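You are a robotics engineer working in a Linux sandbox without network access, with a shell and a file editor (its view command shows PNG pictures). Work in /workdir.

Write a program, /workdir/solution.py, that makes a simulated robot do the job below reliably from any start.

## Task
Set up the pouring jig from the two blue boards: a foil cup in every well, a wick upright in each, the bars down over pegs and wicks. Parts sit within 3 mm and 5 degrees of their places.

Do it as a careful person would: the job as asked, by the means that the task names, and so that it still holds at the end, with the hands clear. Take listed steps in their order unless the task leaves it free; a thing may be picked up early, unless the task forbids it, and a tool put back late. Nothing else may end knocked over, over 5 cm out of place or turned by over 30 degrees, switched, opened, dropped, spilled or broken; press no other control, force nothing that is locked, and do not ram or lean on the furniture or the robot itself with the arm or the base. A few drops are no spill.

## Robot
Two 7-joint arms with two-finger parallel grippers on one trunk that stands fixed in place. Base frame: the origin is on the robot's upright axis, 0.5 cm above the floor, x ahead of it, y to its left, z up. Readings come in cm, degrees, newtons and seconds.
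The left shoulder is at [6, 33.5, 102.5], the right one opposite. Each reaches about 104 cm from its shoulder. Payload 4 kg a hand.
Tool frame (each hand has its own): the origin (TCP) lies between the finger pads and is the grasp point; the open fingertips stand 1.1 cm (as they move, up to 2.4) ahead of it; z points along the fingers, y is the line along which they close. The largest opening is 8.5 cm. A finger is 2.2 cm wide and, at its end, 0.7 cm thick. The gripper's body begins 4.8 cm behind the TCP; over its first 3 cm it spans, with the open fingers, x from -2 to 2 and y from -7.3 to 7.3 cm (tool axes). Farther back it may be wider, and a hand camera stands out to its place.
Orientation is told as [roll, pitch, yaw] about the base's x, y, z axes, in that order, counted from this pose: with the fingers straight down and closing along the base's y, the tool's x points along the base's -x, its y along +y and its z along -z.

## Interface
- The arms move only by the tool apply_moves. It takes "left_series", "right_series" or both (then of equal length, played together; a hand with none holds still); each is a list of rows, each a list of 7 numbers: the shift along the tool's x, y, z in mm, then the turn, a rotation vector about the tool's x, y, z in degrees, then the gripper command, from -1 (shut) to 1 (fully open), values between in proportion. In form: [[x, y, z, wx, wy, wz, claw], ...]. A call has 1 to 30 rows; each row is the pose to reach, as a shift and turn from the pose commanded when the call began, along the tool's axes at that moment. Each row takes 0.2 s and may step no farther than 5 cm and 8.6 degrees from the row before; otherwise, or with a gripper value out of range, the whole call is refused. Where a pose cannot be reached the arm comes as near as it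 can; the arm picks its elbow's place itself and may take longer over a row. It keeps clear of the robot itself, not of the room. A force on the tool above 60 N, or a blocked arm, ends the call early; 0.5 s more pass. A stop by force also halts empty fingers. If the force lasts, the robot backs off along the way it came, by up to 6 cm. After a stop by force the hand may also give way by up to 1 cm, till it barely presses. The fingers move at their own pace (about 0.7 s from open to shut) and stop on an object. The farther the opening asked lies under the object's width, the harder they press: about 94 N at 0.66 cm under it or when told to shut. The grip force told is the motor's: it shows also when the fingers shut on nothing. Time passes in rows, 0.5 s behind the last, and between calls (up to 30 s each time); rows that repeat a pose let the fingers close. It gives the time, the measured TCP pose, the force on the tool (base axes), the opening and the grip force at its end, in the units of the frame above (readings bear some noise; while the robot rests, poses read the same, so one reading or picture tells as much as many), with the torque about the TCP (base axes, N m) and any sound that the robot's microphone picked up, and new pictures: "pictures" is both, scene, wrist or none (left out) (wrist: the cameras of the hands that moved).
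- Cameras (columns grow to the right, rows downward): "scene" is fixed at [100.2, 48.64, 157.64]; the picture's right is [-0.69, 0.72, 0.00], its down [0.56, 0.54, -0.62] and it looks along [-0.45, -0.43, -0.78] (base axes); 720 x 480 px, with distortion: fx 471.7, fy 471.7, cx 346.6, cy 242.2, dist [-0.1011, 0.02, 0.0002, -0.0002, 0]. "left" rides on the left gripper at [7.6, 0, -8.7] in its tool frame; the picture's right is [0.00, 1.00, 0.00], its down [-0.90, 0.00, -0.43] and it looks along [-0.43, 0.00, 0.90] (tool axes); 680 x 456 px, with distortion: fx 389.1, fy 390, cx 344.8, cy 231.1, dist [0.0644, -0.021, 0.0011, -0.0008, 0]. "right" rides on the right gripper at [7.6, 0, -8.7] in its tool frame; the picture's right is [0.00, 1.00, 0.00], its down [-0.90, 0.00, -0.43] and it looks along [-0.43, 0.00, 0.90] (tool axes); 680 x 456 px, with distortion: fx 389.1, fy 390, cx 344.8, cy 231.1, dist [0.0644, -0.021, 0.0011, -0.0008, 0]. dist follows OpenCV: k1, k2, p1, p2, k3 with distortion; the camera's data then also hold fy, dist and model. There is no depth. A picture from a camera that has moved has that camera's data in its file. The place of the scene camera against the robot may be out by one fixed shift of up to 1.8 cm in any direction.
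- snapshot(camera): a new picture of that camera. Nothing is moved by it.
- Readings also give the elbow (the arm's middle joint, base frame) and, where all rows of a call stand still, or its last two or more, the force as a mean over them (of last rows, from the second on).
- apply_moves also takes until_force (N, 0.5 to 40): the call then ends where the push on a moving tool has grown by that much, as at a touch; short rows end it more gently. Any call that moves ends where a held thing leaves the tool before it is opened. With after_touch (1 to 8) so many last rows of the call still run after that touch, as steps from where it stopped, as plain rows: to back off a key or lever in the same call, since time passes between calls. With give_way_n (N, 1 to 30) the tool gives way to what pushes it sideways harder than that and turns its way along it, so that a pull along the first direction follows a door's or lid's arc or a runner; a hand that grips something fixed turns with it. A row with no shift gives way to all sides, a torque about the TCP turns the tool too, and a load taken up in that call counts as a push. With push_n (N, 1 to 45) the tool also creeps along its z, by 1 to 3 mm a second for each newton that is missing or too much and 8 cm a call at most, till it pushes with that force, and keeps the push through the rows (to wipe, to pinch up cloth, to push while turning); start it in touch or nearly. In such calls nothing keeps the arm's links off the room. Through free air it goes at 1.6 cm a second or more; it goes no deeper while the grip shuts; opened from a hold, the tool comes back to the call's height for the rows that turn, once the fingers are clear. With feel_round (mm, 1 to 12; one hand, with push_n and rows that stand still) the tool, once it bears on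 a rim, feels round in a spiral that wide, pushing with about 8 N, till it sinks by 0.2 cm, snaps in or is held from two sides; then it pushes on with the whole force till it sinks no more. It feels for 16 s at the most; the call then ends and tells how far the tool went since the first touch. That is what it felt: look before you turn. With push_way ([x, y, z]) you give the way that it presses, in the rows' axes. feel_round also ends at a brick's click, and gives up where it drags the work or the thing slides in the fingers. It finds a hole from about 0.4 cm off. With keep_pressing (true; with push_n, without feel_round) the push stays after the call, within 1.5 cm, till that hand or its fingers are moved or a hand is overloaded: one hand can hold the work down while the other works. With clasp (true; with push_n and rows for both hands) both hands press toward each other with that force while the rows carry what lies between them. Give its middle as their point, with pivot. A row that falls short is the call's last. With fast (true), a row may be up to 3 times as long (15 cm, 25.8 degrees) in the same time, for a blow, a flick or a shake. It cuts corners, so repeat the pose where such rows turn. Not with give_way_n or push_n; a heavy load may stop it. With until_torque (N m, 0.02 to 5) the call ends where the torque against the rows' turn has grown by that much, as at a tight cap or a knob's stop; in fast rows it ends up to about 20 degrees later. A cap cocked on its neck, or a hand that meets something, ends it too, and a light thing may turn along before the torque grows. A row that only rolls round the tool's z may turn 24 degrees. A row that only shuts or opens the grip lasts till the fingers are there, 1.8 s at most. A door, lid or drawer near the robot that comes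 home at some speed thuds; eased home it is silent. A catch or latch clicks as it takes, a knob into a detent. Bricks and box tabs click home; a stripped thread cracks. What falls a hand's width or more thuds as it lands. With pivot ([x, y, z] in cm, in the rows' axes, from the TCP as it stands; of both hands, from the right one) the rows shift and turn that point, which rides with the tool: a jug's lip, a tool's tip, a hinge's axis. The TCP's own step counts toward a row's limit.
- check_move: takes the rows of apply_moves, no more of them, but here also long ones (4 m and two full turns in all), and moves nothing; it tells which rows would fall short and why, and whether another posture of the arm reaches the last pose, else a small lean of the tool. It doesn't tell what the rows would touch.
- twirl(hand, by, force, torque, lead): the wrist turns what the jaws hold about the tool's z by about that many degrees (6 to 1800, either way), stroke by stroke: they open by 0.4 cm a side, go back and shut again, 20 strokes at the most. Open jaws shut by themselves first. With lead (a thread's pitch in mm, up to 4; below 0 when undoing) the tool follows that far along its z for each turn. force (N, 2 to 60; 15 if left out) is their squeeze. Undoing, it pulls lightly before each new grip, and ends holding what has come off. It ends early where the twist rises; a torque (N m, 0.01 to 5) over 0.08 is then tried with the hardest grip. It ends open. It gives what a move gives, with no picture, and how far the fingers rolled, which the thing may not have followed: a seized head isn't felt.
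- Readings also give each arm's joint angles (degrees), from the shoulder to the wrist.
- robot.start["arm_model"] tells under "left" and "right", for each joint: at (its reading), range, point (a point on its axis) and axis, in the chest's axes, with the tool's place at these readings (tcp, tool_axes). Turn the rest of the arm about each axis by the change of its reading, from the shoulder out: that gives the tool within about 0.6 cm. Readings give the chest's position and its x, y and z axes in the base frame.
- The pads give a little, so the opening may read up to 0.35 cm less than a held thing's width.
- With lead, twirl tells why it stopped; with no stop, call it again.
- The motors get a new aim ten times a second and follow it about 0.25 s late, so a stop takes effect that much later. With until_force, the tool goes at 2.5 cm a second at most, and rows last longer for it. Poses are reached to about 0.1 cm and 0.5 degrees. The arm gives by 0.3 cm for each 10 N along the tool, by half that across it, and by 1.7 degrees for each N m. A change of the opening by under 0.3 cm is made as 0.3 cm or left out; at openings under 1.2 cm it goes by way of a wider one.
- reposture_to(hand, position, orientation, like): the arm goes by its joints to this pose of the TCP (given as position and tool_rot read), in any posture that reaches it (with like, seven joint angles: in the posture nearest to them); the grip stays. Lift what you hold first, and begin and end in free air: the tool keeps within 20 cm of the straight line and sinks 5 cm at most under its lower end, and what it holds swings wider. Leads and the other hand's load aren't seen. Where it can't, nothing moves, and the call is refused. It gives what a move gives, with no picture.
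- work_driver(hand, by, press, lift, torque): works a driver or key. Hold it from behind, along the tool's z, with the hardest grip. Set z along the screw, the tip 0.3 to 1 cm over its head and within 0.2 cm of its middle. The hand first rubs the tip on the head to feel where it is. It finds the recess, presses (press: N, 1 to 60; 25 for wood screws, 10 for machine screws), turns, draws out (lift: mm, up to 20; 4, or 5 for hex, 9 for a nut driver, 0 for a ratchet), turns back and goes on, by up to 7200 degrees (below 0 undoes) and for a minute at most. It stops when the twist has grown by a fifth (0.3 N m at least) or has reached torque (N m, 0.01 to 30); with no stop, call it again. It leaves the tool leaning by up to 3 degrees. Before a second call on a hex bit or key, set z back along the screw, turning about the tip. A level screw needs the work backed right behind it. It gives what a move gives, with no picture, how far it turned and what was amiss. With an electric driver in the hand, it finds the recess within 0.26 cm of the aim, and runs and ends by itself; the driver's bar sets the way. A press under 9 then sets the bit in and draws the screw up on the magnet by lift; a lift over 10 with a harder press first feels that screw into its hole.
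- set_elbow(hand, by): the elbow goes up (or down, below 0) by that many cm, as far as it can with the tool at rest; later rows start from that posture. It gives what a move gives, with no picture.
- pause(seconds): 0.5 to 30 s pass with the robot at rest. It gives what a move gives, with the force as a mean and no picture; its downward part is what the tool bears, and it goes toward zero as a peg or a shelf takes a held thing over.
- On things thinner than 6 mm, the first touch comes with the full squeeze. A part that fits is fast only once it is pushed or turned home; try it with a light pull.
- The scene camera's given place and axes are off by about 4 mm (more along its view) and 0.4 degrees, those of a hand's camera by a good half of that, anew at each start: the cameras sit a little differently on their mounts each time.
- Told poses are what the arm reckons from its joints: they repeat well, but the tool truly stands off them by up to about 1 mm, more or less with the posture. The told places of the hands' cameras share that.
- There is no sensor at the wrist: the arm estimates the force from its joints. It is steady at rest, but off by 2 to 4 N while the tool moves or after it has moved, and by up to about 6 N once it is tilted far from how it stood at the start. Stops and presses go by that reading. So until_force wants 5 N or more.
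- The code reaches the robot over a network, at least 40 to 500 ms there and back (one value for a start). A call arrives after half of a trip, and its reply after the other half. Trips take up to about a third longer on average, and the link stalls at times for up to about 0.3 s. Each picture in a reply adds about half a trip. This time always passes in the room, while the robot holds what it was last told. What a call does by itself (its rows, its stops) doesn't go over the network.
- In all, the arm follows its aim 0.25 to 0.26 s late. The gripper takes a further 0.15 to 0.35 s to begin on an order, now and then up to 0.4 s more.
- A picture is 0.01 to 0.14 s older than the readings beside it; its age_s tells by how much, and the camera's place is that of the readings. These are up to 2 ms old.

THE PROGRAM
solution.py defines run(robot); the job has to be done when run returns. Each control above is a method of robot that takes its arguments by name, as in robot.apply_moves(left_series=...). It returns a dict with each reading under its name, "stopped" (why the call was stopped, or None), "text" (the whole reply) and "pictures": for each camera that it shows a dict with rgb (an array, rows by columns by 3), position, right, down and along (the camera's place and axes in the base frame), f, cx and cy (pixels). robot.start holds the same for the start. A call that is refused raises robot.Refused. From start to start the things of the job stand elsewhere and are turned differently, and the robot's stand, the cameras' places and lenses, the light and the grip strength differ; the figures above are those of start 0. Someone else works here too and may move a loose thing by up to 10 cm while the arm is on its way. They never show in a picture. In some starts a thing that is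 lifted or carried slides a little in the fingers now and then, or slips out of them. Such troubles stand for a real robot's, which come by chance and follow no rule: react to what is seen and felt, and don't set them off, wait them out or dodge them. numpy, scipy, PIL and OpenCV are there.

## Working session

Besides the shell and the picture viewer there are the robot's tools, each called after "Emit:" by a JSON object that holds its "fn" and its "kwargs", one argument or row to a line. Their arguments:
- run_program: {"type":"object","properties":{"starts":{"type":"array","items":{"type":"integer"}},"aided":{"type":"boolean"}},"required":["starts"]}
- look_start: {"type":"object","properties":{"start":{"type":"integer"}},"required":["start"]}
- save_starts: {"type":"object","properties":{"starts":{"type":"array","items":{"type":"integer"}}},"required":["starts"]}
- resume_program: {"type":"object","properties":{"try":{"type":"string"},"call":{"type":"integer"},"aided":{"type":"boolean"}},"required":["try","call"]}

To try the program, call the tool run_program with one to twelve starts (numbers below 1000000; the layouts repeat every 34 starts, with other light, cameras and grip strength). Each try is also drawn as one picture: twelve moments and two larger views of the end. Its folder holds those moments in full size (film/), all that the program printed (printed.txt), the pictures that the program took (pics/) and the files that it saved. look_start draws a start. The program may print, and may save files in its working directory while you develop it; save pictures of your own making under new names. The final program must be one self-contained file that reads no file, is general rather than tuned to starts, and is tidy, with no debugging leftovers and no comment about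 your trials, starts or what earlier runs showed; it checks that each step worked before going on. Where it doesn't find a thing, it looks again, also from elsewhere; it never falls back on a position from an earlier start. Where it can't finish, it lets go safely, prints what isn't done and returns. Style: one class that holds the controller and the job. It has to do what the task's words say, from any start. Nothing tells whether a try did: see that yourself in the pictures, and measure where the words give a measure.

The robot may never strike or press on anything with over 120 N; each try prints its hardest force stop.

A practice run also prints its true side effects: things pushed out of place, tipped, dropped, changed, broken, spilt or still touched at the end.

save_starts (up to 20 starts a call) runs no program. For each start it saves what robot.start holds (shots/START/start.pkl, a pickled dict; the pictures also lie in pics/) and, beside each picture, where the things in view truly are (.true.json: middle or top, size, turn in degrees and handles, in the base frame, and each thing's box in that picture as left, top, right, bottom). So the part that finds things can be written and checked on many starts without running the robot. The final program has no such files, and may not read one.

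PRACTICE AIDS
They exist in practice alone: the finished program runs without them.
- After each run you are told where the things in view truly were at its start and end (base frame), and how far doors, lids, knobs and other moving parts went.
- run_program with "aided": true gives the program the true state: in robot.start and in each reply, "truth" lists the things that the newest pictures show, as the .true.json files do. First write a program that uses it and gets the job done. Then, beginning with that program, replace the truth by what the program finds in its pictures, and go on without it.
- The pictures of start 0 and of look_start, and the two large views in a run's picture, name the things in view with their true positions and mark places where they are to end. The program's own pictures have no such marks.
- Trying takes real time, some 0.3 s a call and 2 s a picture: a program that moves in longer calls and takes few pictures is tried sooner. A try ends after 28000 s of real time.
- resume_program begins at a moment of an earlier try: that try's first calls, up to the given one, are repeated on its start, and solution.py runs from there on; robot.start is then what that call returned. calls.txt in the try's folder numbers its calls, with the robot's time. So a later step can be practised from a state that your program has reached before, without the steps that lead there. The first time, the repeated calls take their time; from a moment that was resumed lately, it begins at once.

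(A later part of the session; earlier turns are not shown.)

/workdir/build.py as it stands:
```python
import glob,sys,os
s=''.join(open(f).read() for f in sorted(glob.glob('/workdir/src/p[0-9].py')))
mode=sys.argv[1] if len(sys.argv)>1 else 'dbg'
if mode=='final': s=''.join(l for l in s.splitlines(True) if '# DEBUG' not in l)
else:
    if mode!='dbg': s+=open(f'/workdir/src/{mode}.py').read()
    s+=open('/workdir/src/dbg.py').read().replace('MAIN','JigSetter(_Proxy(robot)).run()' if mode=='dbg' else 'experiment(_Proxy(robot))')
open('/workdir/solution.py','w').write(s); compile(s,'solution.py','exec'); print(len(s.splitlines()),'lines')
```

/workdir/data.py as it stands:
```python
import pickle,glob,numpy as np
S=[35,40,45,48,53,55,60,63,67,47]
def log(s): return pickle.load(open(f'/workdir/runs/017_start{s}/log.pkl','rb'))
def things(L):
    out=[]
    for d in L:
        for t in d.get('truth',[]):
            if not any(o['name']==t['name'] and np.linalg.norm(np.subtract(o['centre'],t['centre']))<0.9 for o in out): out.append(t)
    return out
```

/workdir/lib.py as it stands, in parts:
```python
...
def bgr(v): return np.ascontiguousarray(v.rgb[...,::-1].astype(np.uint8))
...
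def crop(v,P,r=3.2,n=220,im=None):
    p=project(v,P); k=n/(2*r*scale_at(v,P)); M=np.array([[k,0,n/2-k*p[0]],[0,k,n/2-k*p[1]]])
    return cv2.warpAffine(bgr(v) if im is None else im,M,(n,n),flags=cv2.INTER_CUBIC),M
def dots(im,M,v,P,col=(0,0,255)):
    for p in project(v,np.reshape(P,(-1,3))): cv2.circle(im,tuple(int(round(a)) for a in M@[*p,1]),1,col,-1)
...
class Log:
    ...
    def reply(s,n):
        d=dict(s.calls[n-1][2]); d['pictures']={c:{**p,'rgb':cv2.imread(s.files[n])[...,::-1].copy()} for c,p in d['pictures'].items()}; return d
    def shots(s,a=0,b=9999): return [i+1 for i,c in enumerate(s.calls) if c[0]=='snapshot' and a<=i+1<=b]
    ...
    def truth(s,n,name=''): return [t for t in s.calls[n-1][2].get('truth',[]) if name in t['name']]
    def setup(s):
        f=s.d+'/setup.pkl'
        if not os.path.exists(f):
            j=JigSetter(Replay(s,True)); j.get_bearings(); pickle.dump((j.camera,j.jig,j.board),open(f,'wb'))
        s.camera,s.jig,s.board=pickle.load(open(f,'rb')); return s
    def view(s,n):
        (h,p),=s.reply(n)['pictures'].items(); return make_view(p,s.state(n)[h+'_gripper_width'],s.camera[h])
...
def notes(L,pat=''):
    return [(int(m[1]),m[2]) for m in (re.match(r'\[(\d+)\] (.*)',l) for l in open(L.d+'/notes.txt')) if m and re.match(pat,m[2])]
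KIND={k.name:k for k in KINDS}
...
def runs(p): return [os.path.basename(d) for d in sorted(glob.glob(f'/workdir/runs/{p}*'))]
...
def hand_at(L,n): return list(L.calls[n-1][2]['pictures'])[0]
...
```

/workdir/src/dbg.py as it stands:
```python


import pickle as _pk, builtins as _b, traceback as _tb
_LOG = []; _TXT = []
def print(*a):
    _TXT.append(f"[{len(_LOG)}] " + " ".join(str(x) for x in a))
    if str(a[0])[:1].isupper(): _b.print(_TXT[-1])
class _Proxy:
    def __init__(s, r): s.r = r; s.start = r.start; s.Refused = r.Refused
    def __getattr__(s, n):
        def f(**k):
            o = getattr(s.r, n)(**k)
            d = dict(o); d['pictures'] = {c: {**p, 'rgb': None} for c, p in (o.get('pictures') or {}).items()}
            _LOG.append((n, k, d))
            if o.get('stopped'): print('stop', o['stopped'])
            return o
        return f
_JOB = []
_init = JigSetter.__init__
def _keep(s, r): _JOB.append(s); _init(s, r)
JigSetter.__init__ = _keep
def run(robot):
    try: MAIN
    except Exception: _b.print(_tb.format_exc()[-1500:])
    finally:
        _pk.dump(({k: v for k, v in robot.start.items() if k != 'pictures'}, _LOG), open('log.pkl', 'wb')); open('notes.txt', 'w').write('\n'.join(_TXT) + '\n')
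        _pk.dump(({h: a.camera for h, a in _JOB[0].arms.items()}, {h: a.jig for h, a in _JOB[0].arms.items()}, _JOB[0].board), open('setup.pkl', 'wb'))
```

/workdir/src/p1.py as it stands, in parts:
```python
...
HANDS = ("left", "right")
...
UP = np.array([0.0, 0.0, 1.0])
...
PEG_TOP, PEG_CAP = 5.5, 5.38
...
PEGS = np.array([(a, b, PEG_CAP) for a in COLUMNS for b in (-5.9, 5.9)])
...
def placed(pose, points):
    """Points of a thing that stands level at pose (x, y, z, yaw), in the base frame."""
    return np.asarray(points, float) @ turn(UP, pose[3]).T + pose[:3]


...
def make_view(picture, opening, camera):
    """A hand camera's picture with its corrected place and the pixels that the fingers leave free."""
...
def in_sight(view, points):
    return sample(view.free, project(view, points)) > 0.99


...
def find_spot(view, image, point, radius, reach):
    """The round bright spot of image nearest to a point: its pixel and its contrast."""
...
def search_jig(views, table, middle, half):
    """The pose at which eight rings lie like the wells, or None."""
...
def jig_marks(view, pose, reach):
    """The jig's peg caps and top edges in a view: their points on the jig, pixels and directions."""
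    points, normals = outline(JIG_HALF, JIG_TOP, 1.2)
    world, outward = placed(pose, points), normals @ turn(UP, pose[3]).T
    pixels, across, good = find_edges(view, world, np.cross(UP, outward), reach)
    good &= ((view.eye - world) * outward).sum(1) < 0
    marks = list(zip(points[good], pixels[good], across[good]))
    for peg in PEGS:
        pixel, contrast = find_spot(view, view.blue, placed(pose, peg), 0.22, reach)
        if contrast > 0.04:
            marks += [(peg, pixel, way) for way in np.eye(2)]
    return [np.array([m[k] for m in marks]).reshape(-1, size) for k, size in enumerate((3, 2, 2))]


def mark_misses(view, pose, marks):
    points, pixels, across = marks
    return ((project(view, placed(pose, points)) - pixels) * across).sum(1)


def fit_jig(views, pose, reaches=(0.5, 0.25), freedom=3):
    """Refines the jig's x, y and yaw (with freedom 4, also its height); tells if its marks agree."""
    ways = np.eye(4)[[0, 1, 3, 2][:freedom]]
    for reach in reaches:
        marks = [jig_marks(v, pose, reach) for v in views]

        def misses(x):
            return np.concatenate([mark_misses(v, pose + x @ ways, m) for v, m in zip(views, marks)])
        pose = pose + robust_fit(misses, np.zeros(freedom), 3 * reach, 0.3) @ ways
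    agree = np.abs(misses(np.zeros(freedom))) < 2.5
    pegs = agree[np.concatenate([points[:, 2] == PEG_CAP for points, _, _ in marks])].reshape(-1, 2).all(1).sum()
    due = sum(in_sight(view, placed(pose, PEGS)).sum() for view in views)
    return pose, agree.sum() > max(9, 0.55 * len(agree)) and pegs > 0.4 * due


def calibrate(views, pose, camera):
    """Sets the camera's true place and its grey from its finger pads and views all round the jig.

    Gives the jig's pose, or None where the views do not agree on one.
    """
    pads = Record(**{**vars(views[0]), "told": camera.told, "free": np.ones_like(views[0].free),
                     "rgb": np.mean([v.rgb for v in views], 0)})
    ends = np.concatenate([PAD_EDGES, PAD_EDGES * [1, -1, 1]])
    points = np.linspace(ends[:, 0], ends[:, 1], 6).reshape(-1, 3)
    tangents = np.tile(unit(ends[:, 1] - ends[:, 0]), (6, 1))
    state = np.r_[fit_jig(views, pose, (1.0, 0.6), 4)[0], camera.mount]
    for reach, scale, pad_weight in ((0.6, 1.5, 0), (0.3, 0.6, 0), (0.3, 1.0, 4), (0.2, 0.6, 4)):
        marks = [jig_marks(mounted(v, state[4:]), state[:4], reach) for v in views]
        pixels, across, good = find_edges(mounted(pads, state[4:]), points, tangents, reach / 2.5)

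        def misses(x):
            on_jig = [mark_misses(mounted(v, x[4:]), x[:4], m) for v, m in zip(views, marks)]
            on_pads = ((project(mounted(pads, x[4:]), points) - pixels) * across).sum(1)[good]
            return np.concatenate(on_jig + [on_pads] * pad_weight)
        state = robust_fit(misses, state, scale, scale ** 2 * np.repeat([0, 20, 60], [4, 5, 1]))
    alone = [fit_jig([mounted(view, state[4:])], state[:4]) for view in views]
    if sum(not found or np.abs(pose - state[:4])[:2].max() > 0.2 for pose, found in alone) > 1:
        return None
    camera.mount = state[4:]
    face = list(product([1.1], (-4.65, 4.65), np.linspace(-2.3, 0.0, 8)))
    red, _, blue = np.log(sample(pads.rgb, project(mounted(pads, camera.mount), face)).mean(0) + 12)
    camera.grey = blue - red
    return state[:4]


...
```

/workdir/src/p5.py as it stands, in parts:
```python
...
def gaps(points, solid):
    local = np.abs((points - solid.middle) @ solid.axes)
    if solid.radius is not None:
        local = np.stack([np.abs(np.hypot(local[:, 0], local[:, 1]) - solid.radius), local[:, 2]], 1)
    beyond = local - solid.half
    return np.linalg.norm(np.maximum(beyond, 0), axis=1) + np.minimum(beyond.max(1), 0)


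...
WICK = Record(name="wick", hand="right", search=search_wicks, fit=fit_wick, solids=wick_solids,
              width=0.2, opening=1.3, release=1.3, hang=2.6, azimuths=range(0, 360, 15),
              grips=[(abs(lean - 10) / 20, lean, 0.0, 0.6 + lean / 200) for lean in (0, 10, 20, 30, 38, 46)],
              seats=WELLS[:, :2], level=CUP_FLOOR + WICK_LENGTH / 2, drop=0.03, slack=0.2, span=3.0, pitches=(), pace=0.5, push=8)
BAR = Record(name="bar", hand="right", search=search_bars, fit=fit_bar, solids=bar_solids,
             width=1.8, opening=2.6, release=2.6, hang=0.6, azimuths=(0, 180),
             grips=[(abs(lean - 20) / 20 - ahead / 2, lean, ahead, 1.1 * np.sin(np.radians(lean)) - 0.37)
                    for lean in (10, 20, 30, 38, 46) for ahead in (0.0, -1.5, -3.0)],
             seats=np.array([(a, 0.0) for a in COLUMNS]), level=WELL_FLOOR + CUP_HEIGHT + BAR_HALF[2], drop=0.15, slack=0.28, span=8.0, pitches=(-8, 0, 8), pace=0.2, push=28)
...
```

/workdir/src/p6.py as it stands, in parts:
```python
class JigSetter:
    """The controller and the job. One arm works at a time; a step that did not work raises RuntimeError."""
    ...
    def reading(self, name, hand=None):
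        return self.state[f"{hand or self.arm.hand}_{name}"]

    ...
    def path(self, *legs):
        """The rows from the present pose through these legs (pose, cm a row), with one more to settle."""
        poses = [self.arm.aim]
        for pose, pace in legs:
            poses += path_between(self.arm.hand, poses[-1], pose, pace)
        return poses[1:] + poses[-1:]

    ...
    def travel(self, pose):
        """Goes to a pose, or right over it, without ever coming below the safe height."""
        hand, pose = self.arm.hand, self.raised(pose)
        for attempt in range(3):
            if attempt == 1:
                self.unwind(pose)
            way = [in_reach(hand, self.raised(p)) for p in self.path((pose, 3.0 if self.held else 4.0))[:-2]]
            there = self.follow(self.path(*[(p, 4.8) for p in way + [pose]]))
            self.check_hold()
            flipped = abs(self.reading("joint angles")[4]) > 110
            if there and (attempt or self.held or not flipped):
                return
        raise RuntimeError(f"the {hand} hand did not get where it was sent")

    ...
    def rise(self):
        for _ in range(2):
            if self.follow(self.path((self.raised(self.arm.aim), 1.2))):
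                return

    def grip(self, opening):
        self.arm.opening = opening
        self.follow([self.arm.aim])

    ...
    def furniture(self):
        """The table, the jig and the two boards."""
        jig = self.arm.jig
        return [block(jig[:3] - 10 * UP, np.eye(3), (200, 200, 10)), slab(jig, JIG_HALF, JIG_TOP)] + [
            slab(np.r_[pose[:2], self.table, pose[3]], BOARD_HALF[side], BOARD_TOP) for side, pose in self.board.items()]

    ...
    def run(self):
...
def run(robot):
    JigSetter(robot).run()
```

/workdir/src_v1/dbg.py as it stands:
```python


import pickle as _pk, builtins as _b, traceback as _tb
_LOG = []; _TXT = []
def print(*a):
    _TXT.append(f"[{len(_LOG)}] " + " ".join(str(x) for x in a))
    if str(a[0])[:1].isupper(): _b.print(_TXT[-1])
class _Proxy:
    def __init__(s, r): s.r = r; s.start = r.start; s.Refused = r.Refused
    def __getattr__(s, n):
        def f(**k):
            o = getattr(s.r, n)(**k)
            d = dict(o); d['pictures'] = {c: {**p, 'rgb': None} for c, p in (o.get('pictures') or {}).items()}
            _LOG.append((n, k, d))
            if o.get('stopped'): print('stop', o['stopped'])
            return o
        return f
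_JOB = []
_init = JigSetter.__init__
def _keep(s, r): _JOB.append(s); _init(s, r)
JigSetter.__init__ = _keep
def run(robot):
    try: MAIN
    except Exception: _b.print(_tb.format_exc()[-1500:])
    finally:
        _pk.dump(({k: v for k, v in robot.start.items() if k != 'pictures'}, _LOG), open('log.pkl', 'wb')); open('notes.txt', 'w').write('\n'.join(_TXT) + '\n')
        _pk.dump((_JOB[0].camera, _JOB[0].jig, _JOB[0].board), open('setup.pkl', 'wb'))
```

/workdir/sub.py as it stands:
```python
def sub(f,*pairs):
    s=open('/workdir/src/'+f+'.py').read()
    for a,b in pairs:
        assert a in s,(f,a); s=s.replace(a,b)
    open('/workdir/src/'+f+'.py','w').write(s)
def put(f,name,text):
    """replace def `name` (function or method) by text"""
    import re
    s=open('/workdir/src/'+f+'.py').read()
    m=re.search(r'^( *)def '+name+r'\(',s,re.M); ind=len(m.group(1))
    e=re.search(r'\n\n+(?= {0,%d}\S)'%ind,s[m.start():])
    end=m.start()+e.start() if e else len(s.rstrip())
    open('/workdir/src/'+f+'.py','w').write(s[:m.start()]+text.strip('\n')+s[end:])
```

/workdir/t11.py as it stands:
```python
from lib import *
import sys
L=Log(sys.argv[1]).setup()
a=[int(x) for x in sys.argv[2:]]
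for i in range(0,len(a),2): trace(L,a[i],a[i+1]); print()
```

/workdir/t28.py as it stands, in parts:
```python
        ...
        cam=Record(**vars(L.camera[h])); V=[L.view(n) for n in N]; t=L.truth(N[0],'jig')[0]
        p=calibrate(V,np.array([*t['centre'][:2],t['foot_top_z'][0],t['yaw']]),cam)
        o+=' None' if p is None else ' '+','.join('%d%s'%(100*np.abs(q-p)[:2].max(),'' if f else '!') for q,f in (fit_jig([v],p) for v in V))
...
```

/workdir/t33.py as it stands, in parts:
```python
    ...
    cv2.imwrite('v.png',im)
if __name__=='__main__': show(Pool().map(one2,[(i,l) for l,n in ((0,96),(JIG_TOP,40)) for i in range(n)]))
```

```bash
cd /workdir && python3 t11.py 025_start192 88 98; grep -v "sits\|held\|slid" runs/026_start187/notes.txt | cut -c1-200 | head -8; python3 - <<'E'
from lib import *
L=Log('024_start186'); print(notes(L)[:4]); print([(n,hand_at(L,n)[0]) for n in L.shots(0,130)])
print({tuple(t['centre'])+(t['yaw'],) for n in range(1,130) for t in L.truth(n,'jig')})
E
```

```text
88 pic
     approach wick [ 68.5  -16.24  76.78] 0.95 [-0.01 -0.03  0.  ] 1.03 8
89 r 1 1.3 [ 68.89 -14.86  85.45] [ -8.  -0. 180.] F [ 1.  1. -1.] w 1.28 0.0 
90 r 16 1.3 [ 68.89 -14.9   79.68] [ -8.  -0. 180.] F [ 0. -0.  2.] w 1.28 0.0 
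91 r 1 0.0 [ 68.89 -14.89  79.7 ] [ -8.  -0. 180.] F [ 0. -0.  1.] w 0.12 47.0 
92 r 8 0.0 [ 68.87 -14.88  88.01] [ -8.  -0. 180.] F [1. 1. 0.] w 0.12 47.1 
93 r 4 0.0 [ 62.2  -11.67  88.04] [ -9.  -0. 180.] F [-1.  1.  0.] w 0.12 46.8 
94 r 2 0.0 [ 62.21 -11.65  88.02] [ -8.  -0. 180.] F [-0.  1.  0.] w 0.12 46.8 
95 r 15 0.0 [ 62.19 -11.64  81.55] [ -8.  -0. 180.] F [-1.  1.  1.] w 0.12 46.8 
96 r 6 0.0 [ 62.23 -11.59  80.9 ] [ -8.  -0. 180.] F [-3.  1. -0.] w 0.12 47.0 
     put wick [0.1  0.06 0.08] [-2.7, 1.4, -0.1]
97 r 1 1.3 [ 62.24 -11.59  80.79] [ -8.  -0. 180.] F [-3.  2. -0.] w 1.28 0.0 
98 r 5 1.3 [ 62.19 -11.63  85.42] [ -8.   0. 180.] F [-1. -0.  0.] w 1.28 0.0 

[27] unwind right [ 0. -0.  0.] [-40.  24.   1.  74.  -0.  77.   1.]
[59] unwind right [-0. -0.  0.] [43. 23.  8. 76. 20. 61. -1.]
[77] unwind right [-0. -0.  0.] [ 9. 24. -0. 75.  0. 59.  0.]
[85] survey wick [([69.8, -6.8, 75.9], 98, 0.88), ([87.0, -8.5, 78.3], 104, 0.63)]
[91] righting inf 1.3 inf []
[91] righting 10.6 0.7 inf [(3, -65), (75, -59)]
[93] approach wick [69.87 -6.84 75.93] 0.89 [-0.06  0.05  0.01] 1.03 3
[101] put wick [ 0.03  0.11 -0.04] [-2.6, -0.8, -1.2]
[(42, 'Looking again: the pictures of the jig do not agree.'), (82, 'Looking again: the pictures of the jig do not agree.'), (132, 'sits bar 0 5 [-0.25 -0.03  0.11] 0.5 0.19'), (132, 'sits bar 1 5 [-0.08 -0.02  0.13] 1.6 0.23')]
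[(1, 'l'), (2, 'r'), (5, 'l'), (9, 'r'), (11, 'r'), (13, 'r'), (15, 'r'), (17, 'r'), (19, 'r'), (21, 'r'), (23, 'r'), (25, 'r'), (28, 'l'), (30, 'l'), (32, 'l'), (34, 'l'), (36, 'l'), (38, 'l'), (40, 'l'), (42, 'l'), (46, 'l'), (49, 'r'), (51, 'r'), (53, 'r'), (55, 'r'), (57, 'r'), (59, 'r'), (61, 'r'), (63, 'r'), (65, 'r'), (68, 'l'), (70, 'l'), (72, 'l'), (74, 'l'), (76, 'l'), (78, 'l'), (80, 'l'), (82, 'l'), (86, 'l'), (89, 'r'), (91, 'r'), (93, 'r'), (95, 'r'), (97, 'r'), (99, 'r'), (101, 'r'), (103, 'r'), (105, 'r'), (108, 'l'), (110, 'l'), (112, 'l'), (114, 'l'), (116, 'l'), (118, 'l'), (120, 'l'), (122, 'l'), (124, 'l'), (126, 'l'), (128, 'l'), (130, 'l')]
{(59.5, 12.1, 77.9, -87.0)}
```

```bash
cd /workdir && cat > t35.py <<'E'
from lib import *
import sys,copy,lib
def cal(L,h,N):
    cam=copy.deepcopy(L.camera[h]); true=cam.mount.copy(); cam.mount=np.zeros(6); cam.grey=0.0
    V=[make_view(L.reply(n)['pictures'][h],8.5,cam) for n in N]
    pose=search_jig(V[:1],L.jig['right'][2] if h=='left' else 76.0,L.jig[h],(24,24)); out=[]
    f=lib.fit_jig
    def g(views,p,*a):
        r=f(views,p,*a)
        if len(views)==1: out.append((np.round((r[0]-p)[:2],2).tolist(),int(r[1]))); out[0:0]=[] ; g.p=p
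        return r
    lib.fit_jig=g; res=calibrate(V,pose,cam); lib.fit_jig=f
    print(h,pose-L.jig[h],g.p-L.jig[h],res is not None,out); return V
if __name__=='__main__':
    L=Log('024_start186').setup()
    for a,b in ((28,42),(68,82),(108,122)): V=cal(L,'left',L.shots(a,b))
    print(L.camera['left'].mount)
    cv2.imwrite('v.png',np.vstack([np.hstack([cv2.resize(bgr(v),None,fx=.5,fy=.5) for v in V[i:i+4]]) for i in (0,4)]))
E
python3 t35.py
```

```text
left [-0.16 -0.16  0.02 -0.48] [-0.   -0.03  0.01  0.01] False [([0.01, -0.01], 1), ([0.04, 0.05], 1), ([0.03, -0.01], 1), ([0.02, 0.0], 1), ([-0.04, -0.01], 1), ([-0.08, -0.09], 0), ([-0.02, -0.02], 1), ([0.01, 0.09], 0)]
left [ 0.   -0.32  0.02 -0.48] [ 0.   -0.03  0.01 -0.04] False [([0.0, -0.02], 1), ([0.04, 0.08], 1), ([0.03, -0.03], 1), ([-0.01, 0.01], 1), ([-0.05, -0.01], 1), ([-0.08, -0.1], 0), ([-0.03, 0.0], 1), ([0.0, 0.09], 0)]
left [ 0.   -0.16  0.02 -0.48] [ 0.   -0.04  0.   -0.03] True [([0.03, 0.01], 1), ([0.03, 0.06], 1), ([0.02, 0.0], 1), ([-0.01, 0.01], 1), ([-0.03, -0.01], 1), ([-0.08, -0.1], 0), ([-0.02, -0.02], 1), ([0.02, 0.09], 1)]
[-0.18 -0.02  0.01 -0.19 -0.08  0.  ]
```

View /workdir/v.png

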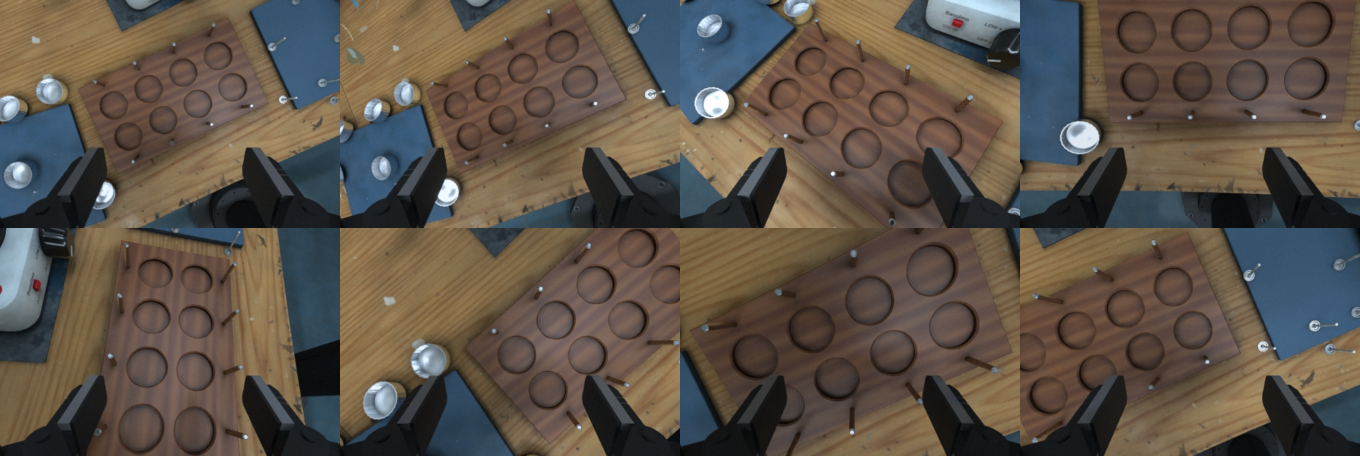

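```bash
cd /workdir && cat > t36.py <<'E'
from lib import *
import sys
for r in [r for p in sys.argv[1:] for r in runs(p)]:
    L=Log(r).setup(); end=notes(L,'sits')[0][0]; out=r[9:]
    for h in HANDS:
        N=[n for n in L.shots(3,end) if hand_at(L,n)==h]; N=N[-13:-5] if h=='left' else N[-8:]
        V=[L.view(n) for n in N]; pose=search_jig(V[:1],L.jig[h][2],L.jig[h],(24,24)); pose=fit_jig(V,pose,(0.8,.5,.25))[0]; out+=' |'
        for v in V:
            p,f=fit_jig([v],pose); m=jig_marks(v,p,0.25); a=np.abs(mark_misses(v,p,m))<2.5
            out+=' ok' if f else ' %d/%d,p%d/%d'%(a.sum(),len(a),a[m[0][:,2]==PEG_CAP].reshape(-1,2).all(1).sum(),in_sight(v,placed(p,PEGS)).sum())
    print(out)
E
python3 t36.py 023 024
```

```text
101 | ok ok ok ok ok ok ok ok | ok ok ok ok ok ok ok ok
135 | ok ok ok ok ok ok ok ok | ok ok ok ok ok ok ok ok
68 | ok ok ok ok ok ok ok ok | ok ok ok ok ok ok ok ok
70 | ok ok ok ok ok ok ok ok | ok ok ok ok ok ok ok ok
71 | ok ok ok ok ok ok ok ok | ok ok ok ok ok ok ok ok
73 | ok ok ok ok ok ok ok ok | ok ok ok ok ok ok ok ok
76 | ok ok ok ok ok ok ok ok | ok ok ok ok ok ok ok ok
77 | ok ok ok ok ok ok ok ok | ok ok ok ok ok ok ok okTraceback (most recent call last):
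  File "/workdir/t36.py", line 4, in <module>
    L=Log(r).setup(); end=notes(L,'sits')[0][0]; out=r[9:]
                          ~~~~~~~~~~~~~~~^^^
IndexError: list index out of range
```

```bash
cd /workdir && python3 t36.py 024; cat > t37.py <<'E'
from lib import *
import sys
for r in sys.argv[1:]:
  L=Log(r).setup(); end=notes(L,'sits')[0][0]
  for h in HANDS:
    N=[n for n in L.shots(3,end) if hand_at(L,n)==h]; N=N[-13:-5] if h=='left' else N[-8:]
    V=[L.view(n) for n in N]; pose=search_jig(V[:1],L.jig[h][2],L.jig[h],(24,24)); pose=fit_jig(V,pose,(0.8,.5,.25))[0]
    C=np.array([[find_spot(v,v.blue,P,0.22,0.25)[1] for P in (Q,Q+[1.2,.7,0])] for v in V for Q in placed(pose,PEGS) if in_sight(v,Q)])
    print(r,h,np.percentile(C[:,0],[5,25,50,75]).round(3)*10,np.percentile(C[:,1],[50,75,95]).round(3)*10)
E
python3 t37.py 024_start186 024_start185 024_start188 024_start190 024_start192 024_start181
```

```text
101 | ok ok ok ok ok ok ok ok | ok ok ok ok ok ok ok ok
181 | ok ok ok ok ok ok ok ok | ok ok ok ok ok ok ok ok
182 | ok ok ok ok ok ok ok ok | ok ok ok ok ok ok ok ok
185 | ok ok ok ok ok ok ok ok | ok ok ok ok ok ok ok ok
186 | ok ok ok ok ok 38/42,p1/4 ok ok | ok ok ok ok ok ok ok ok
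187 | ok ok ok ok ok ok ok ok | ok ok ok ok ok ok ok ok
188 | ok ok ok ok ok ok ok ok | ok ok ok ok ok ok ok ok
190 | ok ok ok ok ok ok ok ok | ok ok ok ok ok ok ok ok
192 | ok ok ok ok ok ok ok ok | ok ok ok ok ok ok ok ok
82 | ok ok ok ok ok ok ok ok | ok ok ok ok ok ok ok ok
024_start186 left [1.04 1.72 2.08 2.32] [0.   0.06 0.2 ]
024_start186 right [1.08 1.58 1.8  2.06] [0.   0.04 0.16]
024_start185 left [1.18 1.42 1.79 2.15] [0.   0.11 0.2 ]
024_start185 right [1.19 1.57 1.81 2.35] [0.   0.15 0.32]
024_start188 left [1.49 2.11 2.32 2.49] [0.   0.02 0.33]
024_start188 right [1.72 1.91 2.21 2.36] [0.   0.14 0.31]
024_start190 left [0.93 1.43 1.75 1.9 ] [0.   0.   0.11]
024_start190 right [1.47 1.83 2.05 2.39] [0.   0.   0.18]
024_start192 left [1.15 1.82 2.21 2.6 ] [0.   0.   0.32]
024_start192 right [1.53 1.94 2.34 2.99] [0.   0.   0.26]
024_start181 left [1.44 1.94 2.15 2.31] [0.   0.08 0.21]
024_start181 right [1.21 1.74 2.02 2.24] [0.   0.04 0.28]
```

```bash
cd /workdir && cat > t38.py <<'E'
from lib import *
import sys
L=Log(sys.argv[1]).setup(); end=notes(L,'sits')[0][0]; h='left'
N=[n for n in L.shots(3,end) if hand_at(L,n)==h][-13:-5]; V=[L.view(n) for n in N]; pose=fit_jig(V,L.jig[h])[0]; I=[]
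for n,v in zip(N,V):
    m=jig_marks(v,pose,0.25); e=mark_misses(v,pose,m); k=m[0][:,2]==PEG_CAP
    print(n,L.calls[n-1][2]['pictures'][h].get('age_s'),'edge rms %.1f'%np.sqrt(np.median(e[~k]**2)),np.round(e[k].reshape(-1,2),1).tolist())
for v in (V[5],V[7]):
    row=[]
    for P in placed(pose,PEGS):
        if in_sight(v,P): im,M=crop(v,P,1.0,160); dots(im,M,v,P); row.append(im)
    I.append(np.hstack((row+[row[0]*0]*8)[:6]))
cv2.imwrite('v.png',np.vstack(I))
print(V[0].focal,V[0].middle,V[0].dist, L.jig)
E
python3 t38.py 024_start186
```

```text
108 0.045 edge rms 1.4 [[0.2, -0.2], [-0.4, -0.9], [0.2, -0.3], [-0.2, -0.7], [0.6, -0.4], [0.1, -0.6], [0.7, -0.4], [0.3, -0.8]]
110 0.043 edge rms 1.5 [[0.4, -0.0], [0.2, -0.3], [-0.1, 0.2], [-0.0, -0.5], [0.2, -0.1], [0.2, -0.4], [0.9, -0.2], [0.4, -0.3]]
112 0.03 edge rms 0.5 [[-0.2, 0.6], [-0.1, 0.1], [-0.2, 0.4], [0.0, -0.0], [-1.4, -0.2], [-0.2, 0.1], [-0.2, 1.0], [-0.2, 0.4]]
114 0.019 edge rms 0.5 [[0.1, -0.4], [-0.1, -0.7], [1.1, -0.8], [0.8, -0.6]]
116 0.018 edge rms 0.3 [[0.2, 0.7], [-0.4, 0.6], [0.3, 0.5], [-0.7, 0.4], [0.4, 0.1], [-0.8, -0.0]]
118 0.041 edge rms 1.7 [[0.1, 0.2], [-0.0, 0.1], [-0.3, 0.2], [-0.2, 0.2]]
120 0.036 edge rms 0.7 [[-1.0, -0.1], [-0.5, 0.6], [-1.3, -0.3], [-0.6, -0.0], [-0.6, 0.2]]
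122 0.044 edge rms 1.8 [[-0.4, -0.2], [-0.6, 0.3], [-0.5, -0.0], [0.1, 0.2], [-0.3, 0.0]]
[389.1 390. ] [344.8 231.1] [ 0.06 -0.02  0.   -0.    0.  ] {'left': array([ 59.43,  12.14,  75.04, -86.52]), 'right': array([ 59.47,  11.98,  75.06, -86.28])}
```

View /workdir/v.png

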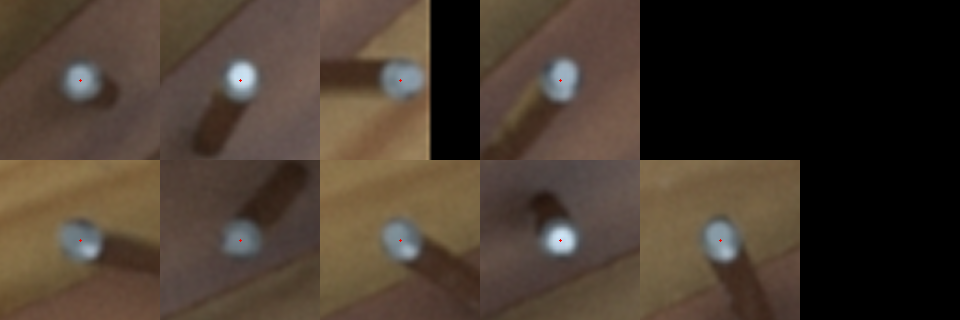

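```bash
cd /workdir && cat > t39.py <<'E'
from lib import *
import sys,copy,lib
from multiprocessing import Pool
jm=lib.jig_marks
def one(r):
    L=Log(r).setup(); end=notes(L,'sits')[0][0]; out=[]
    T=[t for n in range(1,end) for t in L.truth(n,'jig')][-1]
    for h in HANDS:
        N=[n for n in L.shots(3,end) if hand_at(L,n)==h]; N=N[-13:-5] if h=='left' else N[-8:]; row=[]
        for w in (1,3,6):
            def marks(v,p,re):
                m=jm(v,p,re); k=m[0][:,2]==PEG_CAP; return [np.concatenate([a]+[a[k]]*(w-1)) for a in m]
            lib.jig_marks=marks
            cam=copy.deepcopy(L.camera[h]); cam.mount=np.zeros(6); cam.grey=0.0
            V=[make_view(L.reply(n)['pictures'][h],8.5,cam) for n in N]
            p=calibrate(V,np.array([*T['centre'][:2],76,L.jig[h][3]]),cam)
            if p is None: row.append([np.nan]*11); continue
            dev=[fit_jig([v],p)[0]-p for v in V]
            row.append([*(p[:2]-T['centre'][:2]),p[2]-T['foot_top_z'][0],np.sqrt(np.mean(np.square(dev)[:,:2])),p[3],*cam.mount])
        out.append(row)
    return out
R=np.array(Pool().map(one,[r for r in runs('023')+runs('024') if r!='023_start82']))
np.set_printoptions(precision=3)
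print(np.isnan(R[...,0]).sum((0,1)))
for k in range(3): print(np.nanmean(R[:,0,k,:4],0),np.nanmean(R[:,1,k,:4],0),'sd',np.nanstd(R[:,:,k,:3],0).mean(0),'yaw',np.nanstd(R[:,0,k,4]-R[:,1,k,4]).round(3),'mount',np.nanmean(R[:,:,k,5:],(0,1)),np.nanstd(R[:,:,k,5:],(0,1)))
print(np.nanstd(R[:,:,1]-R[:,:,0],(0,1)))
E
time OMP_NUM_THREADS=1 python3 t39.py
```

```text
[0 0 0]
[-0.022 -0.001  0.011  0.022] [-0.015 -0.004  0.023  0.023] sd [0.049 0.058 0.051] yaw 0.096 mount [-0.036 -0.047 -0.001  0.052  0.043  0.035] [0.111 0.173 0.226 0.166 0.151 0.131]
[-0.026  0.003 -0.001  0.018] [-0.017 -0.007  0.011  0.02 ] sd [0.048 0.056 0.048] yaw 0.094 mount [-0.036 -0.049 -0.001  0.046  0.045  0.036] [0.111 0.173 0.226 0.165 0.15  0.132]
[-0.028  0.005 -0.011  0.016] [-0.018 -0.009  0.001  0.018] sd [0.047 0.056 0.047] yaw 0.097 mount [-0.036 -0.051  0.001  0.04   0.047  0.04 ] [0.111 0.173 0.225 0.166 0.151 0.138]
[0.004 0.006 0.006 0.005 0.023 0.005 0.003 0.002 0.015 0.017 0.019]
real	0m28.139s
user	0m53.857s
sys	0m1.454s
```

```bash
cd /workdir && python3 - <<'E'
from sub import *
sub('p1',('marks += [(peg, pixel, way) for way in np.eye(2)]','marks += [(peg, pixel, way) for way in np.eye(2)] * 3'),
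('.reshape(-1, 2).all(1).sum()','.reshape(-1, 6).all(1).sum()'),('max(9, 0.55 * len(agree))','max(16, 0.55 * len(agree))'),
('for pose, found in alone) > 1:','for pose, found in alone) > 2:'),
("The jig's peg caps and top edges in a view: their points on the jig, pixels and directions.","The jig's top edges and (counted thrice) peg caps in a view: points on the jig, pixels and directions."))
E
python3 t11.py 024_start82 672 692 | cut -c1-170; python3 - <<'E'
import sys; sys.path.insert(0,'/workdir')
from lib import *
L=Log('024_start82')
for n in range(678,688):
    d=L.calls[n-1][2]
    if L.calls[n-1][0]!='snapshot': print(n,L.calls[n-1][0],d['right_joint angles'],[l for l in d['text'].split('\n') if 'short' in l or 'reach' in l][:1])
E
```

```text
672 pic
     righting 6.6 [(34, -114), (45, -73)]
673 r 17 8.5 [ 59.07 -13.02  85.63] [-0. 34. 87.] F [-4. -1. -1.] w 8.52 0.0 
674 pic
     approach wick [ 59.06 -13.57  77.  ] 1.01 [ 0.04 -0.03  0.  ] 1.04 34
675 r 1 1.3 [ 59.08 -13.    85.67] [ 0. 34. 87.] F [-4.  0. -1.] w 1.28 0.0 
676 r 18 1.3 [ 59.06 -13.03  79.23] [ 0. 34. 87.] F [-4.  1. -1.] w 1.28 0.0 
677 r 1 0.0 [ 59.06 -13.03  79.24] [ 0. 34. 87.] F [-4.  1. -1.] w 0.24 18.2 
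678 r 9 0.0 [ 59.04 -13.06  88.31] [ 0. 34. 87.] F [-2.  1. -3.] w 0.24 18.5 
679 r 15 0.0 [ 64.26 -23.26  88.13] [ -0. -43. 117.] F [-0.  1. -1.] w 0.24 18.8 
680 r 2 0.0 [ 64.26 -23.21  88.14] [ -0. -43. 117.] F [-0.  1. -1.] w 0.24 19.1 
681 r 5 0.0 [ 64.12 -23.01  90.04] [ -0. -43. 117.] F [-2.  1. -2.] w 0.24 18.4 
682 r 2 0.0 [ 64.15 -23.07  90.06] [ -1. -43. 117.] F [-1.  1. -3.] w 0.24 19.1 
     unwind right [ 21. -17. -25.] [-175.  -70. -125.   41.  -78.  118.  -42.]
683 r 2 0.0 [ 64.14 -23.06  89.48] [ -1. -43. 117.] F [-2.  1. -1.] w 0.24 19.2 
684 r 2 0.0 [ 64.15 -23.07  89.51] [ -1. -43. 117.] F [-2.  1. -1.] w 0.24 18.3 
685 r 2 0.0 [ 64.14 -23.12  89.1 ] [ -1. -44. 117.] F [-1.  2. -1.] w 0.24 19.4 
686 r 2 0.0 [ 64.12 -23.11  89.13] [ -1. -44. 117.] F [-1.  2. -1.] w 0.24 19.2 
     Looking again: the right hand did not get where it was sent.
687 r 2 0.0 [ 64.12 -23.11  89.12] [ -1. -44. 117.] F [-1.  2. -1.] w 0.24 19.7 
688 r 15 0.0 [ 59.02 -13.02  88.21] [ 0. 34. 87.] F [-3. -0. -1.] w 0.24 19.4 
689 r 2 0.0 [ 59.04 -13.05  88.26] [ 0. 34. 87.] F [-3. -0. -1.] w 0.24 18.9 
690 r 18 0.0 [ 59.04 -12.99  80.04] [ 0. 34. 87.] F [-2.  2. -0.] w 0.24 19.0 
691 r 6 0.0 [ 59.03 -13.    79.36] [ 0. 34. 87.] F [-2.  2. -0.] w 0.24 18.2 
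     put wick [-0.03  0.03  0.02] [-2.5, 1.7, -0.2]
692 r 1 1.3 [ 59.04 -12.99  79.37] [ 0. 34. 87.] F [-2.  2. -0.] w 1.28 0.1 

678 apply_moves [-125.3, -78.5, -89.0, 49.5, -48.0, 101.2, -91.8] []
679 apply_moves [-175.4, -71.7, -125.9, 41.2, -78.0, 117.1, -40.6] ['right hand out of reach, approached as far as the arm can: row 14 (row 14: joint 1, 6 at its end (1 is at the shoulder); short by 0.3 cm and 2.0 degrees)']
680 apply_moves [-175.3, -71.7, -125.8, 41.2, -78.0, 117.0, -40.6] []
681 apply_moves [-175.1, -70.2, -125.6, 40.8, -77.9, 118.3, -41.9] ['right hand out of reach, approached as far as the arm can: row 1 (row 1: joint 1, 6 at its end (1 is at the shoulder); short by 1.1 cm and 0.0 degrees)']
682 apply_moves [-175.0, -70.1, -125.4, 41.1, -77.9, 118.1, -41.7] []
683 apply_moves [-174.9, -70.5, -125.4, 41.5, -77.9, 117.7, -41.2] ['right hand out of reach, approached as far as the arm can: row 1 (row 1: joint 1, 6 at its end (1 is at the shoulder); short by 1.5 cm and 2.0 degrees)']
684 apply_moves [-174.9, -70.4, -125.4, 41.5, -77.9, 117.7, -41.2] []
685 apply_moves [-175.1, -70.9, -125.6, 41.6, -78.2, 117.6, -40.8] ['right hand out of reach, approached as far as the arm can: row 1 (row 1: joint 1, 6 at its end (1 is at the shoulder); short by 1.2 cm and 2.0 degrees)']
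686 apply_moves [-175.1, -70.8, -125.6, 41.7, -78.1, 117.6, -40.8] []
687 apply_moves [-175.1, -70.8, -125.6, 41.7, -78.1, 117.6, -40.8] []
```

```bash
cd /workdir && grep -n -i "reposture" runs/024_start82/calls.txt | cut -c1-400; python3 - <<'E'
import sys; sys.path.insert(0,'/workdir')
from lib import *
for r in runs('023')+runs('024'):
    L=Log(r); o=r
    for h in HANDS:
        J=np.array([c[2][h+'_joint angles'] for c in L.calls if c[0]=='apply_moves' and h+'_series' in c[1]])
        if len(J)>5: J=J[3:]; o+=' | %s %s n%d'%(J.min(0)[:3].round().astype(int),J.max(0)[:3].round().astype(int),(np.abs(J[:,0])>115).sum())
    print(o)
L=Log('024_start82')
print([(n,np.round(L.calls[n-1][2]['right_joint angles'][:3]).astype(int).tolist()) for n in range(600,760,5) if L.calls[n-1][0]!='snapshot'])
E
```

```text
205:205 345.9 s reposture_to
477:477 771.6 s reposture_to
721:721 1262.8 s reposture_to
731:731 1286.8 s reposture_to
023_start101 | [-37  20 -56] [ 87  98 101] n0 | [-72   8 -78] [53 82 36] n0
023_start135 | [-24  20 -54] [87 90 78] n0 | [-75   8 -89] [53 96 10] n0
023_start68 | [-44  20 -50] [70 73 67] n0 | [-73  23 -69] [60 79 25] n0
023_start70 | [-77   6 -83] [88 74 71] n0 | [-75  10 -83] [93 72 66] n0
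023_start71 | [-78  10 -74] [79 75 74] n0 | [-72   2 -70] [82 77 68] n0
023_start73 | [-91  11 -78] [81 76 61] n0 | [-54  19 -63] [75 75 70] n0
023_start76 | [-73   9 -67] [79 72 62] n0 | [-62  -1 -65] [70 74 53] n0
023_start77 | [-77   4 -84] [98 72 69] n0 | [-112  -11 -127] [85 74 55] n0
023_start82 | [-33  23 -55] [74 69 42] n0
024_start101 | [-35  20 -56] [75 77 73] n0 | [-75   8 -77] [ 82 102  81] n0
024_start181 | [-65   6 -86] [79 80 67] n0 | [-153  -74 -164] [93 93 96] n62
024_start182 | [-60  16 -70] [85 75 79] n0 | [-118  -14  -71] [78 97 82] n2
024_start185 | [-110    6  -68] [ 89 126  72] n0 | [-71   9 -69] [82 74 55] n0
024_start186 | [-153    4  -83] [ 90 126  70] n12 | [ -86    3 -110] [90 93 70] n0
024_start187 | [-52  18 -63] [81 78 73] n0 | [-76  13 -78] [64 78 34] n0
024_start188 | [-46   9 -70] [82 75 61] n0 | [-73  10 -71] [70 73 46] n0
024_start190 | [-51  14 -61] [78 71 76] n0 | [-60  -6 -61] [72 74 63] n0
024_start192 | [-71   8 -79] [91 69 64] n0 | [-101   10  -94] [ 85 100  50] n0
024_start82 | [-57   4 -60] [81 72 65] n0 | [-175  -86 -167] [ 92 101  83] n64
[(605, [-74, 14, -106]), (615, [-44, 29, -47]), (625, [-145, -42, -135]), (630, [-149, -53, -137]), (635, [-132, -61, -138]), (640, [-132, -62, -139]), (650, [-142, -56, -129]), (660, [-135, -59, -128]), (665, [-135, -61, -127]), (675, [-125, -80, -90]), (680, [-175, -72, -126]), (685, [-175, -71, -126]), (690, [-124, -85, -92]), (695, [-101, -60, -111]), (705, [-100, -30, -102]), (715, [-123, -21, -109]), (720, [-89, -68, -167]), (725, [69, 80, -20]), (730, [54, 82, 30]), (735, [-104, 97, -44]), (745, [33, 52, -8]), (750, [38, 61, -6]), (755, [-44, 36, -53])]
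```

```bash
cd /workdir && python3 - <<'E'
from sub import *
sub('p6',('''            flipped = abs(self.reading("joint angles")[4]) > 110
            if there and (attempt or self.held or not flipped):''','''            wound_up = np.abs(self.reading("joint angles")[:5:2]).max() > 110
            if there and (attempt or self.held or not wound_up):'''))
E
cat > src/x3.py <<'E'

def experiment(robot):
    class J(JigSetter):
        drops = 5
        def put(self, pose):
            if self.held.kind is WICK and self.drops and gaps(pose[0][None] - 6 * UP, self.furniture()[1])[0] < 2:
                self.drops -= 1; self.travel(pose); self.held = None; self.grip(4.0); self.rise(); return
            JigSetter.put(self, pose)
        def check_seat(self, kind, index, views):
            return JigSetter.check_seat(self, kind, index, views) or (len(views) == 1 and self.drops > 0)
        def fill(self, kind):
            if kind is BAR: raise KeyError("end")
            return JigSetter.fill(self, kind)
    J(robot).run()
E
python3 build.py x3; grep -n "survey wick" runs/024_start188/notes.txt | cut -c1-30
```

```text
1535 lines
104:[327] survey wick [([63.0,
167:[529] survey wick [([63.0,
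```

Emit:
{"fn": "resume_program", "kwargs": {
  "try": "024_start188",
  "call": 327,
  "aided": true
}}

```text
start 188: the program ran to its end; ended at 987 s after 267 calls; force stops 0; side effects: none; picture: runs/027_start188/film.png
truly, at the start (base frame, cm): pouring jig middle [59.8, -1.3, 78.5], turned -93.0 degrees; pleated foil cup middle [53.6, 33.5, 77.4], turned -17.0 degrees; pleated foil cup middle [55.3, 23.7, 77.4], turned -67.0 degrees; pleated foil cup middle [54.3, 15.3, 77.4], turned 87.0 degrees; pleated foil cup middle [68.7, 35.1, 77.0], turned -8.0 degrees; pleated foil cup middle [61.9, 23.7, 77.4], turned 2.0 degrees; pleated foil cup middle [72.1, 13.2, 77.1], turned -174.0 degrees; pleated foil cup middle [59.5, 32.0, 77.4], turned -83.0 degrees; pleated foil cup middle [61.7, 16.1, 77.4], turned -89.0 degrees; long straight wick middle [72.1, -25.5, 77.5], turned -177.0 degrees; long straight wick middle [52.2, -30.4, 77.5], turned -147.0 degrees; long straight wick middle [65.6, -18.0, 77.5], turned -100.0 degrees; long straight wick middle [54.0, -19.7, 78.3], turned 100.0 degrees; long straight wick middle [60.8, -22.5, 78.3], turned -164.0 degrees; long straight wick middle [62.9, -28.2, 78.3], turned -117.0 degrees; long straight wick middle [71.4, -28.4, 77.5], turned -31.0 degrees
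truly, at the end (base frame, cm): pouring jig middle [59.8, -1.3, 78.5], turned -93.0 degrees; pleated foil cup middle [56.7, -9.7, 78.0], turned 32.0 degrees; pleated foil cup middle [62.9, 7.3, 78.0], turned -118.0 degrees; pleated foil cup middle [62.2, -4.3, 78.0], turned 124.0 degrees; pleated foil cup middle [57.3, 1.8, 78.0], turned -63.0 degrees; pleated foil cup middle [62.6, 1.5, 78.0], turned -61.0 degrees; pleated foil cup middle [57.6, 7.6, 78.0], turned 172.0 degrees; pleated foil cup middle [61.9, -10.1, 78.0], turned -67.0 degrees; pleated foil cup middle [57.0, -3.9, 78.0], turned -67.0 degrees; long straight wick middle [57.6, 7.6, 79.1], turned -135.0 degrees; long straight wick middle [61.9, -10.0, 79.1], turned -104.0 degrees; long straight wick middle [56.6, -9.8, 79.1], turned -89.0 degrees; long straight wick middle [57.3, 1.7, 79.1], turned 127.0 degrees; long straight wick middle [62.6, 1.5, 79.1], turned -155.0 degrees; long straight wick middle [62.8, 7.3, 79.1], turned -72.0 degrees; long straight wick middle [56.9, -4.0, 79.1], turned 5.0 degrees
Traceback (most recent call last):
  File "solution.py", line 1531, in run
    try: experiment(_Proxy(robot))
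         ~~~~~~~~~~^^^^^^^^^^^^^^^
  File "solution.py", line 1508, in experiment
    J(robot).run()
    ~~~~~~~~~~~~^^
  File "solution.py", line 1482, in run
    self.work()
    ~~~~~~~~~^^
  File "solution.py", line 1474, in work
    helping = not self.fill(kind) and not helping
                  ~~~~~~~~~^^^^^^
  File "solution.py", line 1506, in fill
    if kind is BAR: raise KeyError("end")
                    ^^^^^^^^^^^^^^^^^^^^^
KeyError: 'end'
```

```bash
cd /workdir && grep -v "sits cup\|sits bar\|held\|slid" runs/027_start188/notes.txt | cut -c1-200 | tail -n +17 | head -60
```

```text
[77] survey wick [([63.0, -28.2, 78.3], 0, 0.92), ([60.9, -22.5, 78.3], 0, 0.92), ([72.1, -25.5, 77.5], 0, 0.9), ([52.1, -36.0, 77.5], 0, 0.88), ([54.1, -19.6, 78.3], 0, 0.88), ([52.3, -30.3, 77.5], 0
[85] approach wick [ 63.   -28.22  78.32] 0.9 [ 0.01 -0.02  0.  ] 0.83 10
[96] sits wick 1 1 [-0.08  0.08  0.  ] 0.0 0.78
[104] approach wick [ 60.82 -22.49  78.32] 0.91 [ 0.03 -0.04  0.  ] 0.78 10
[115] sits wick 3 1 [0.01 0.04 0.  ] 0.0 0.44
[123] approach wick [ 72.14 -25.46  77.52] 0.83 [-0.01 -0.03  0.  ] 0.67 10
[134] sits wick 0 1 [-0.13  0.02  0.  ] 0.0 0.72
[139] unwind right [0. 0. 0.] [-16.  24. -12.  74. -15.  53.   5.]
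[145] approach wick [ 52.1  -36.08  77.52] 0.91 [0.03 0.01 0.  ] 0.67 10
[156] sits wick 5 1 [-0.05 -0.02  0.  ] 0.0 0.56
[164] approach wick [ 54.04 -19.67  78.32] 0.92 [ 0.04 -0.    0.  ] 0.72 10
[175] sits wick 2 1 [-0.11 -0.02  0.  ] 0.0 0.81
[180] unwind right [ 0.  0. -0.] [ -8.  24. -11.  74. -14.  53.   5.]
[186] approach wick [ 52.29 -30.36  77.52] 0.96 [ 0.02 -0.01  0.  ] 0.83 10
[195] put wick [0.02 0.16 0.09] [0.9, -2.1, -1.0]
[199] sits wick 7 1 [-0.15  0.04  0.  ] 0.0 0.42
[209] unwind right [-0. -0. -0.] [ 5. 24.  2. 75.  0. 72. -4.]
[211] approach wick [ 71.51 -28.36  77.52] 0.79 [0.03 0.   0.  ] 0.75 10
[220] put wick [-0.11  0.01  0.08] [0.3, 0.3, -1.5]
[224] sits wick 4 1 [-0.12  0.06  0.  ] 0.0 0.58
[232] approach wick [ 65.71 -17.96  77.52] 0.84 [-0.02 -0.02  0.  ] 0.81 10
[241] put wick [-0.11 -0.01  0.04] [-0.3, 0.5, -0.7]
[245] sits wick 6 1 [-0.1   0.02  0.  ] 0.0 0.47
[255] sits wick 0 5 [-0.07  0.07  0.  ] 0.0 0.64
[255] sits wick 1 5 [-0.03  0.11  0.  ] 0.0 0.63
[255] sits wick 2 5 [-0.09 -0.    0.  ] 0.0 0.64
[255] sits wick 3 5 [0.06 0.06 0.  ] 0.0 0.68
[255] sits wick 4 5 [-0.07  0.07  0.  ] 0.0 0.56
[255] sits wick 5 5 [-0.06  0.01  0.  ] 0.0 0.63
[255] sits wick 6 5 [-0.09  0.04  0.  ] 0.0 0.64
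[255] sits wick 7 5 [0.04 0.11 0.  ] 0.0 0.58
[267] survey bar [([62.2, -39.5, 77.8], 0, 0.92), ([62.2, -36.1, 77.8], 0, 0.88), ([62.2, -32.7, 77.8], 0, 0.87), ([62.2, -43.0, 77.8], 0, 0.81)]
```

```bash
cd /workdir && cat > t40.py <<'E'
from lib import *
import sys
D={k:[] for k in KIND}; S={k:[] for k in KIND}
for r in [r for p in sys.argv[1:] for r in runs(p)]:
    L=Log(r)
    for n,t in notes(L,'put '):
        e=np.array(t.split('[')[1].split(']')[0].split(),float); h='left' if 'left_series' in L.calls[n-1][1] else 'right'
        P=[np.array(L.calls[m-1][2][h+'_position']) for m in (n,n-1,n-2) if L.calls[m-1][0]!='snapshot']; Q=[p for p in P if p[2]>P[0][2]+0.4]
        if Q and Q[0][2]<P[0][2]+1: D[t.split()[1]].append([*e[:2],*(e+Q[0]-P[0])[:2]])
    for n,t in notes(L,'sits')[-20:]:
        if float(t.split()[-1])>0.45: S[t.split()[1]].append([np.linalg.norm(np.array(t.split('[')[1].split(']')[0].split(),float)),float(t.split()[-2])])
for k,d in D.items():
    d=np.array(d); s=np.array(S[k]); f=lambda a:np.percentile(np.linalg.norm(a,axis=1),[50,90,100])
    print(k,len(d),'final',f(d[:,:2]),'if corrected',f(d[:,:2]-d[:,2:]),'end dist',np.percentile(s[:,0],[50,90,100]),'tilt',np.percentile(s[:,1],[50,90,100]))
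E
python3 t40.py 023_start7 023_start68 024 025 026
sed -i 's/self.drops -= 1; self.travel(pose); self.held/self.drops -= 1; self.travel(carried(pose, pose[0] + 3.5 * pose[1][:, 2], turn(pose[1][:, 1], 10 + 4 * self.drops), pose[0] + 3.5 * pose[1][:, 2])); self.held/' src/x3.py; python3 build.py x3
```

```text
cup 129 final [0.06 0.13 0.19] if corrected [0.04 0.07 0.28] end dist [0.09 0.13 0.18] tilt [0.7  1.67 2.4 ]
wick 145 final [0.06 0.13 0.16] if corrected [0.04 0.08 0.22] end dist [0.07 0.12 0.15] tilt [0. 0. 0.]
bar 66 final [0.06 0.12 0.16] if corrected [0.03 0.06 0.22] end dist [0.06 0.09 0.11] tilt [0.2 0.3 1.2]
1535 lines
```

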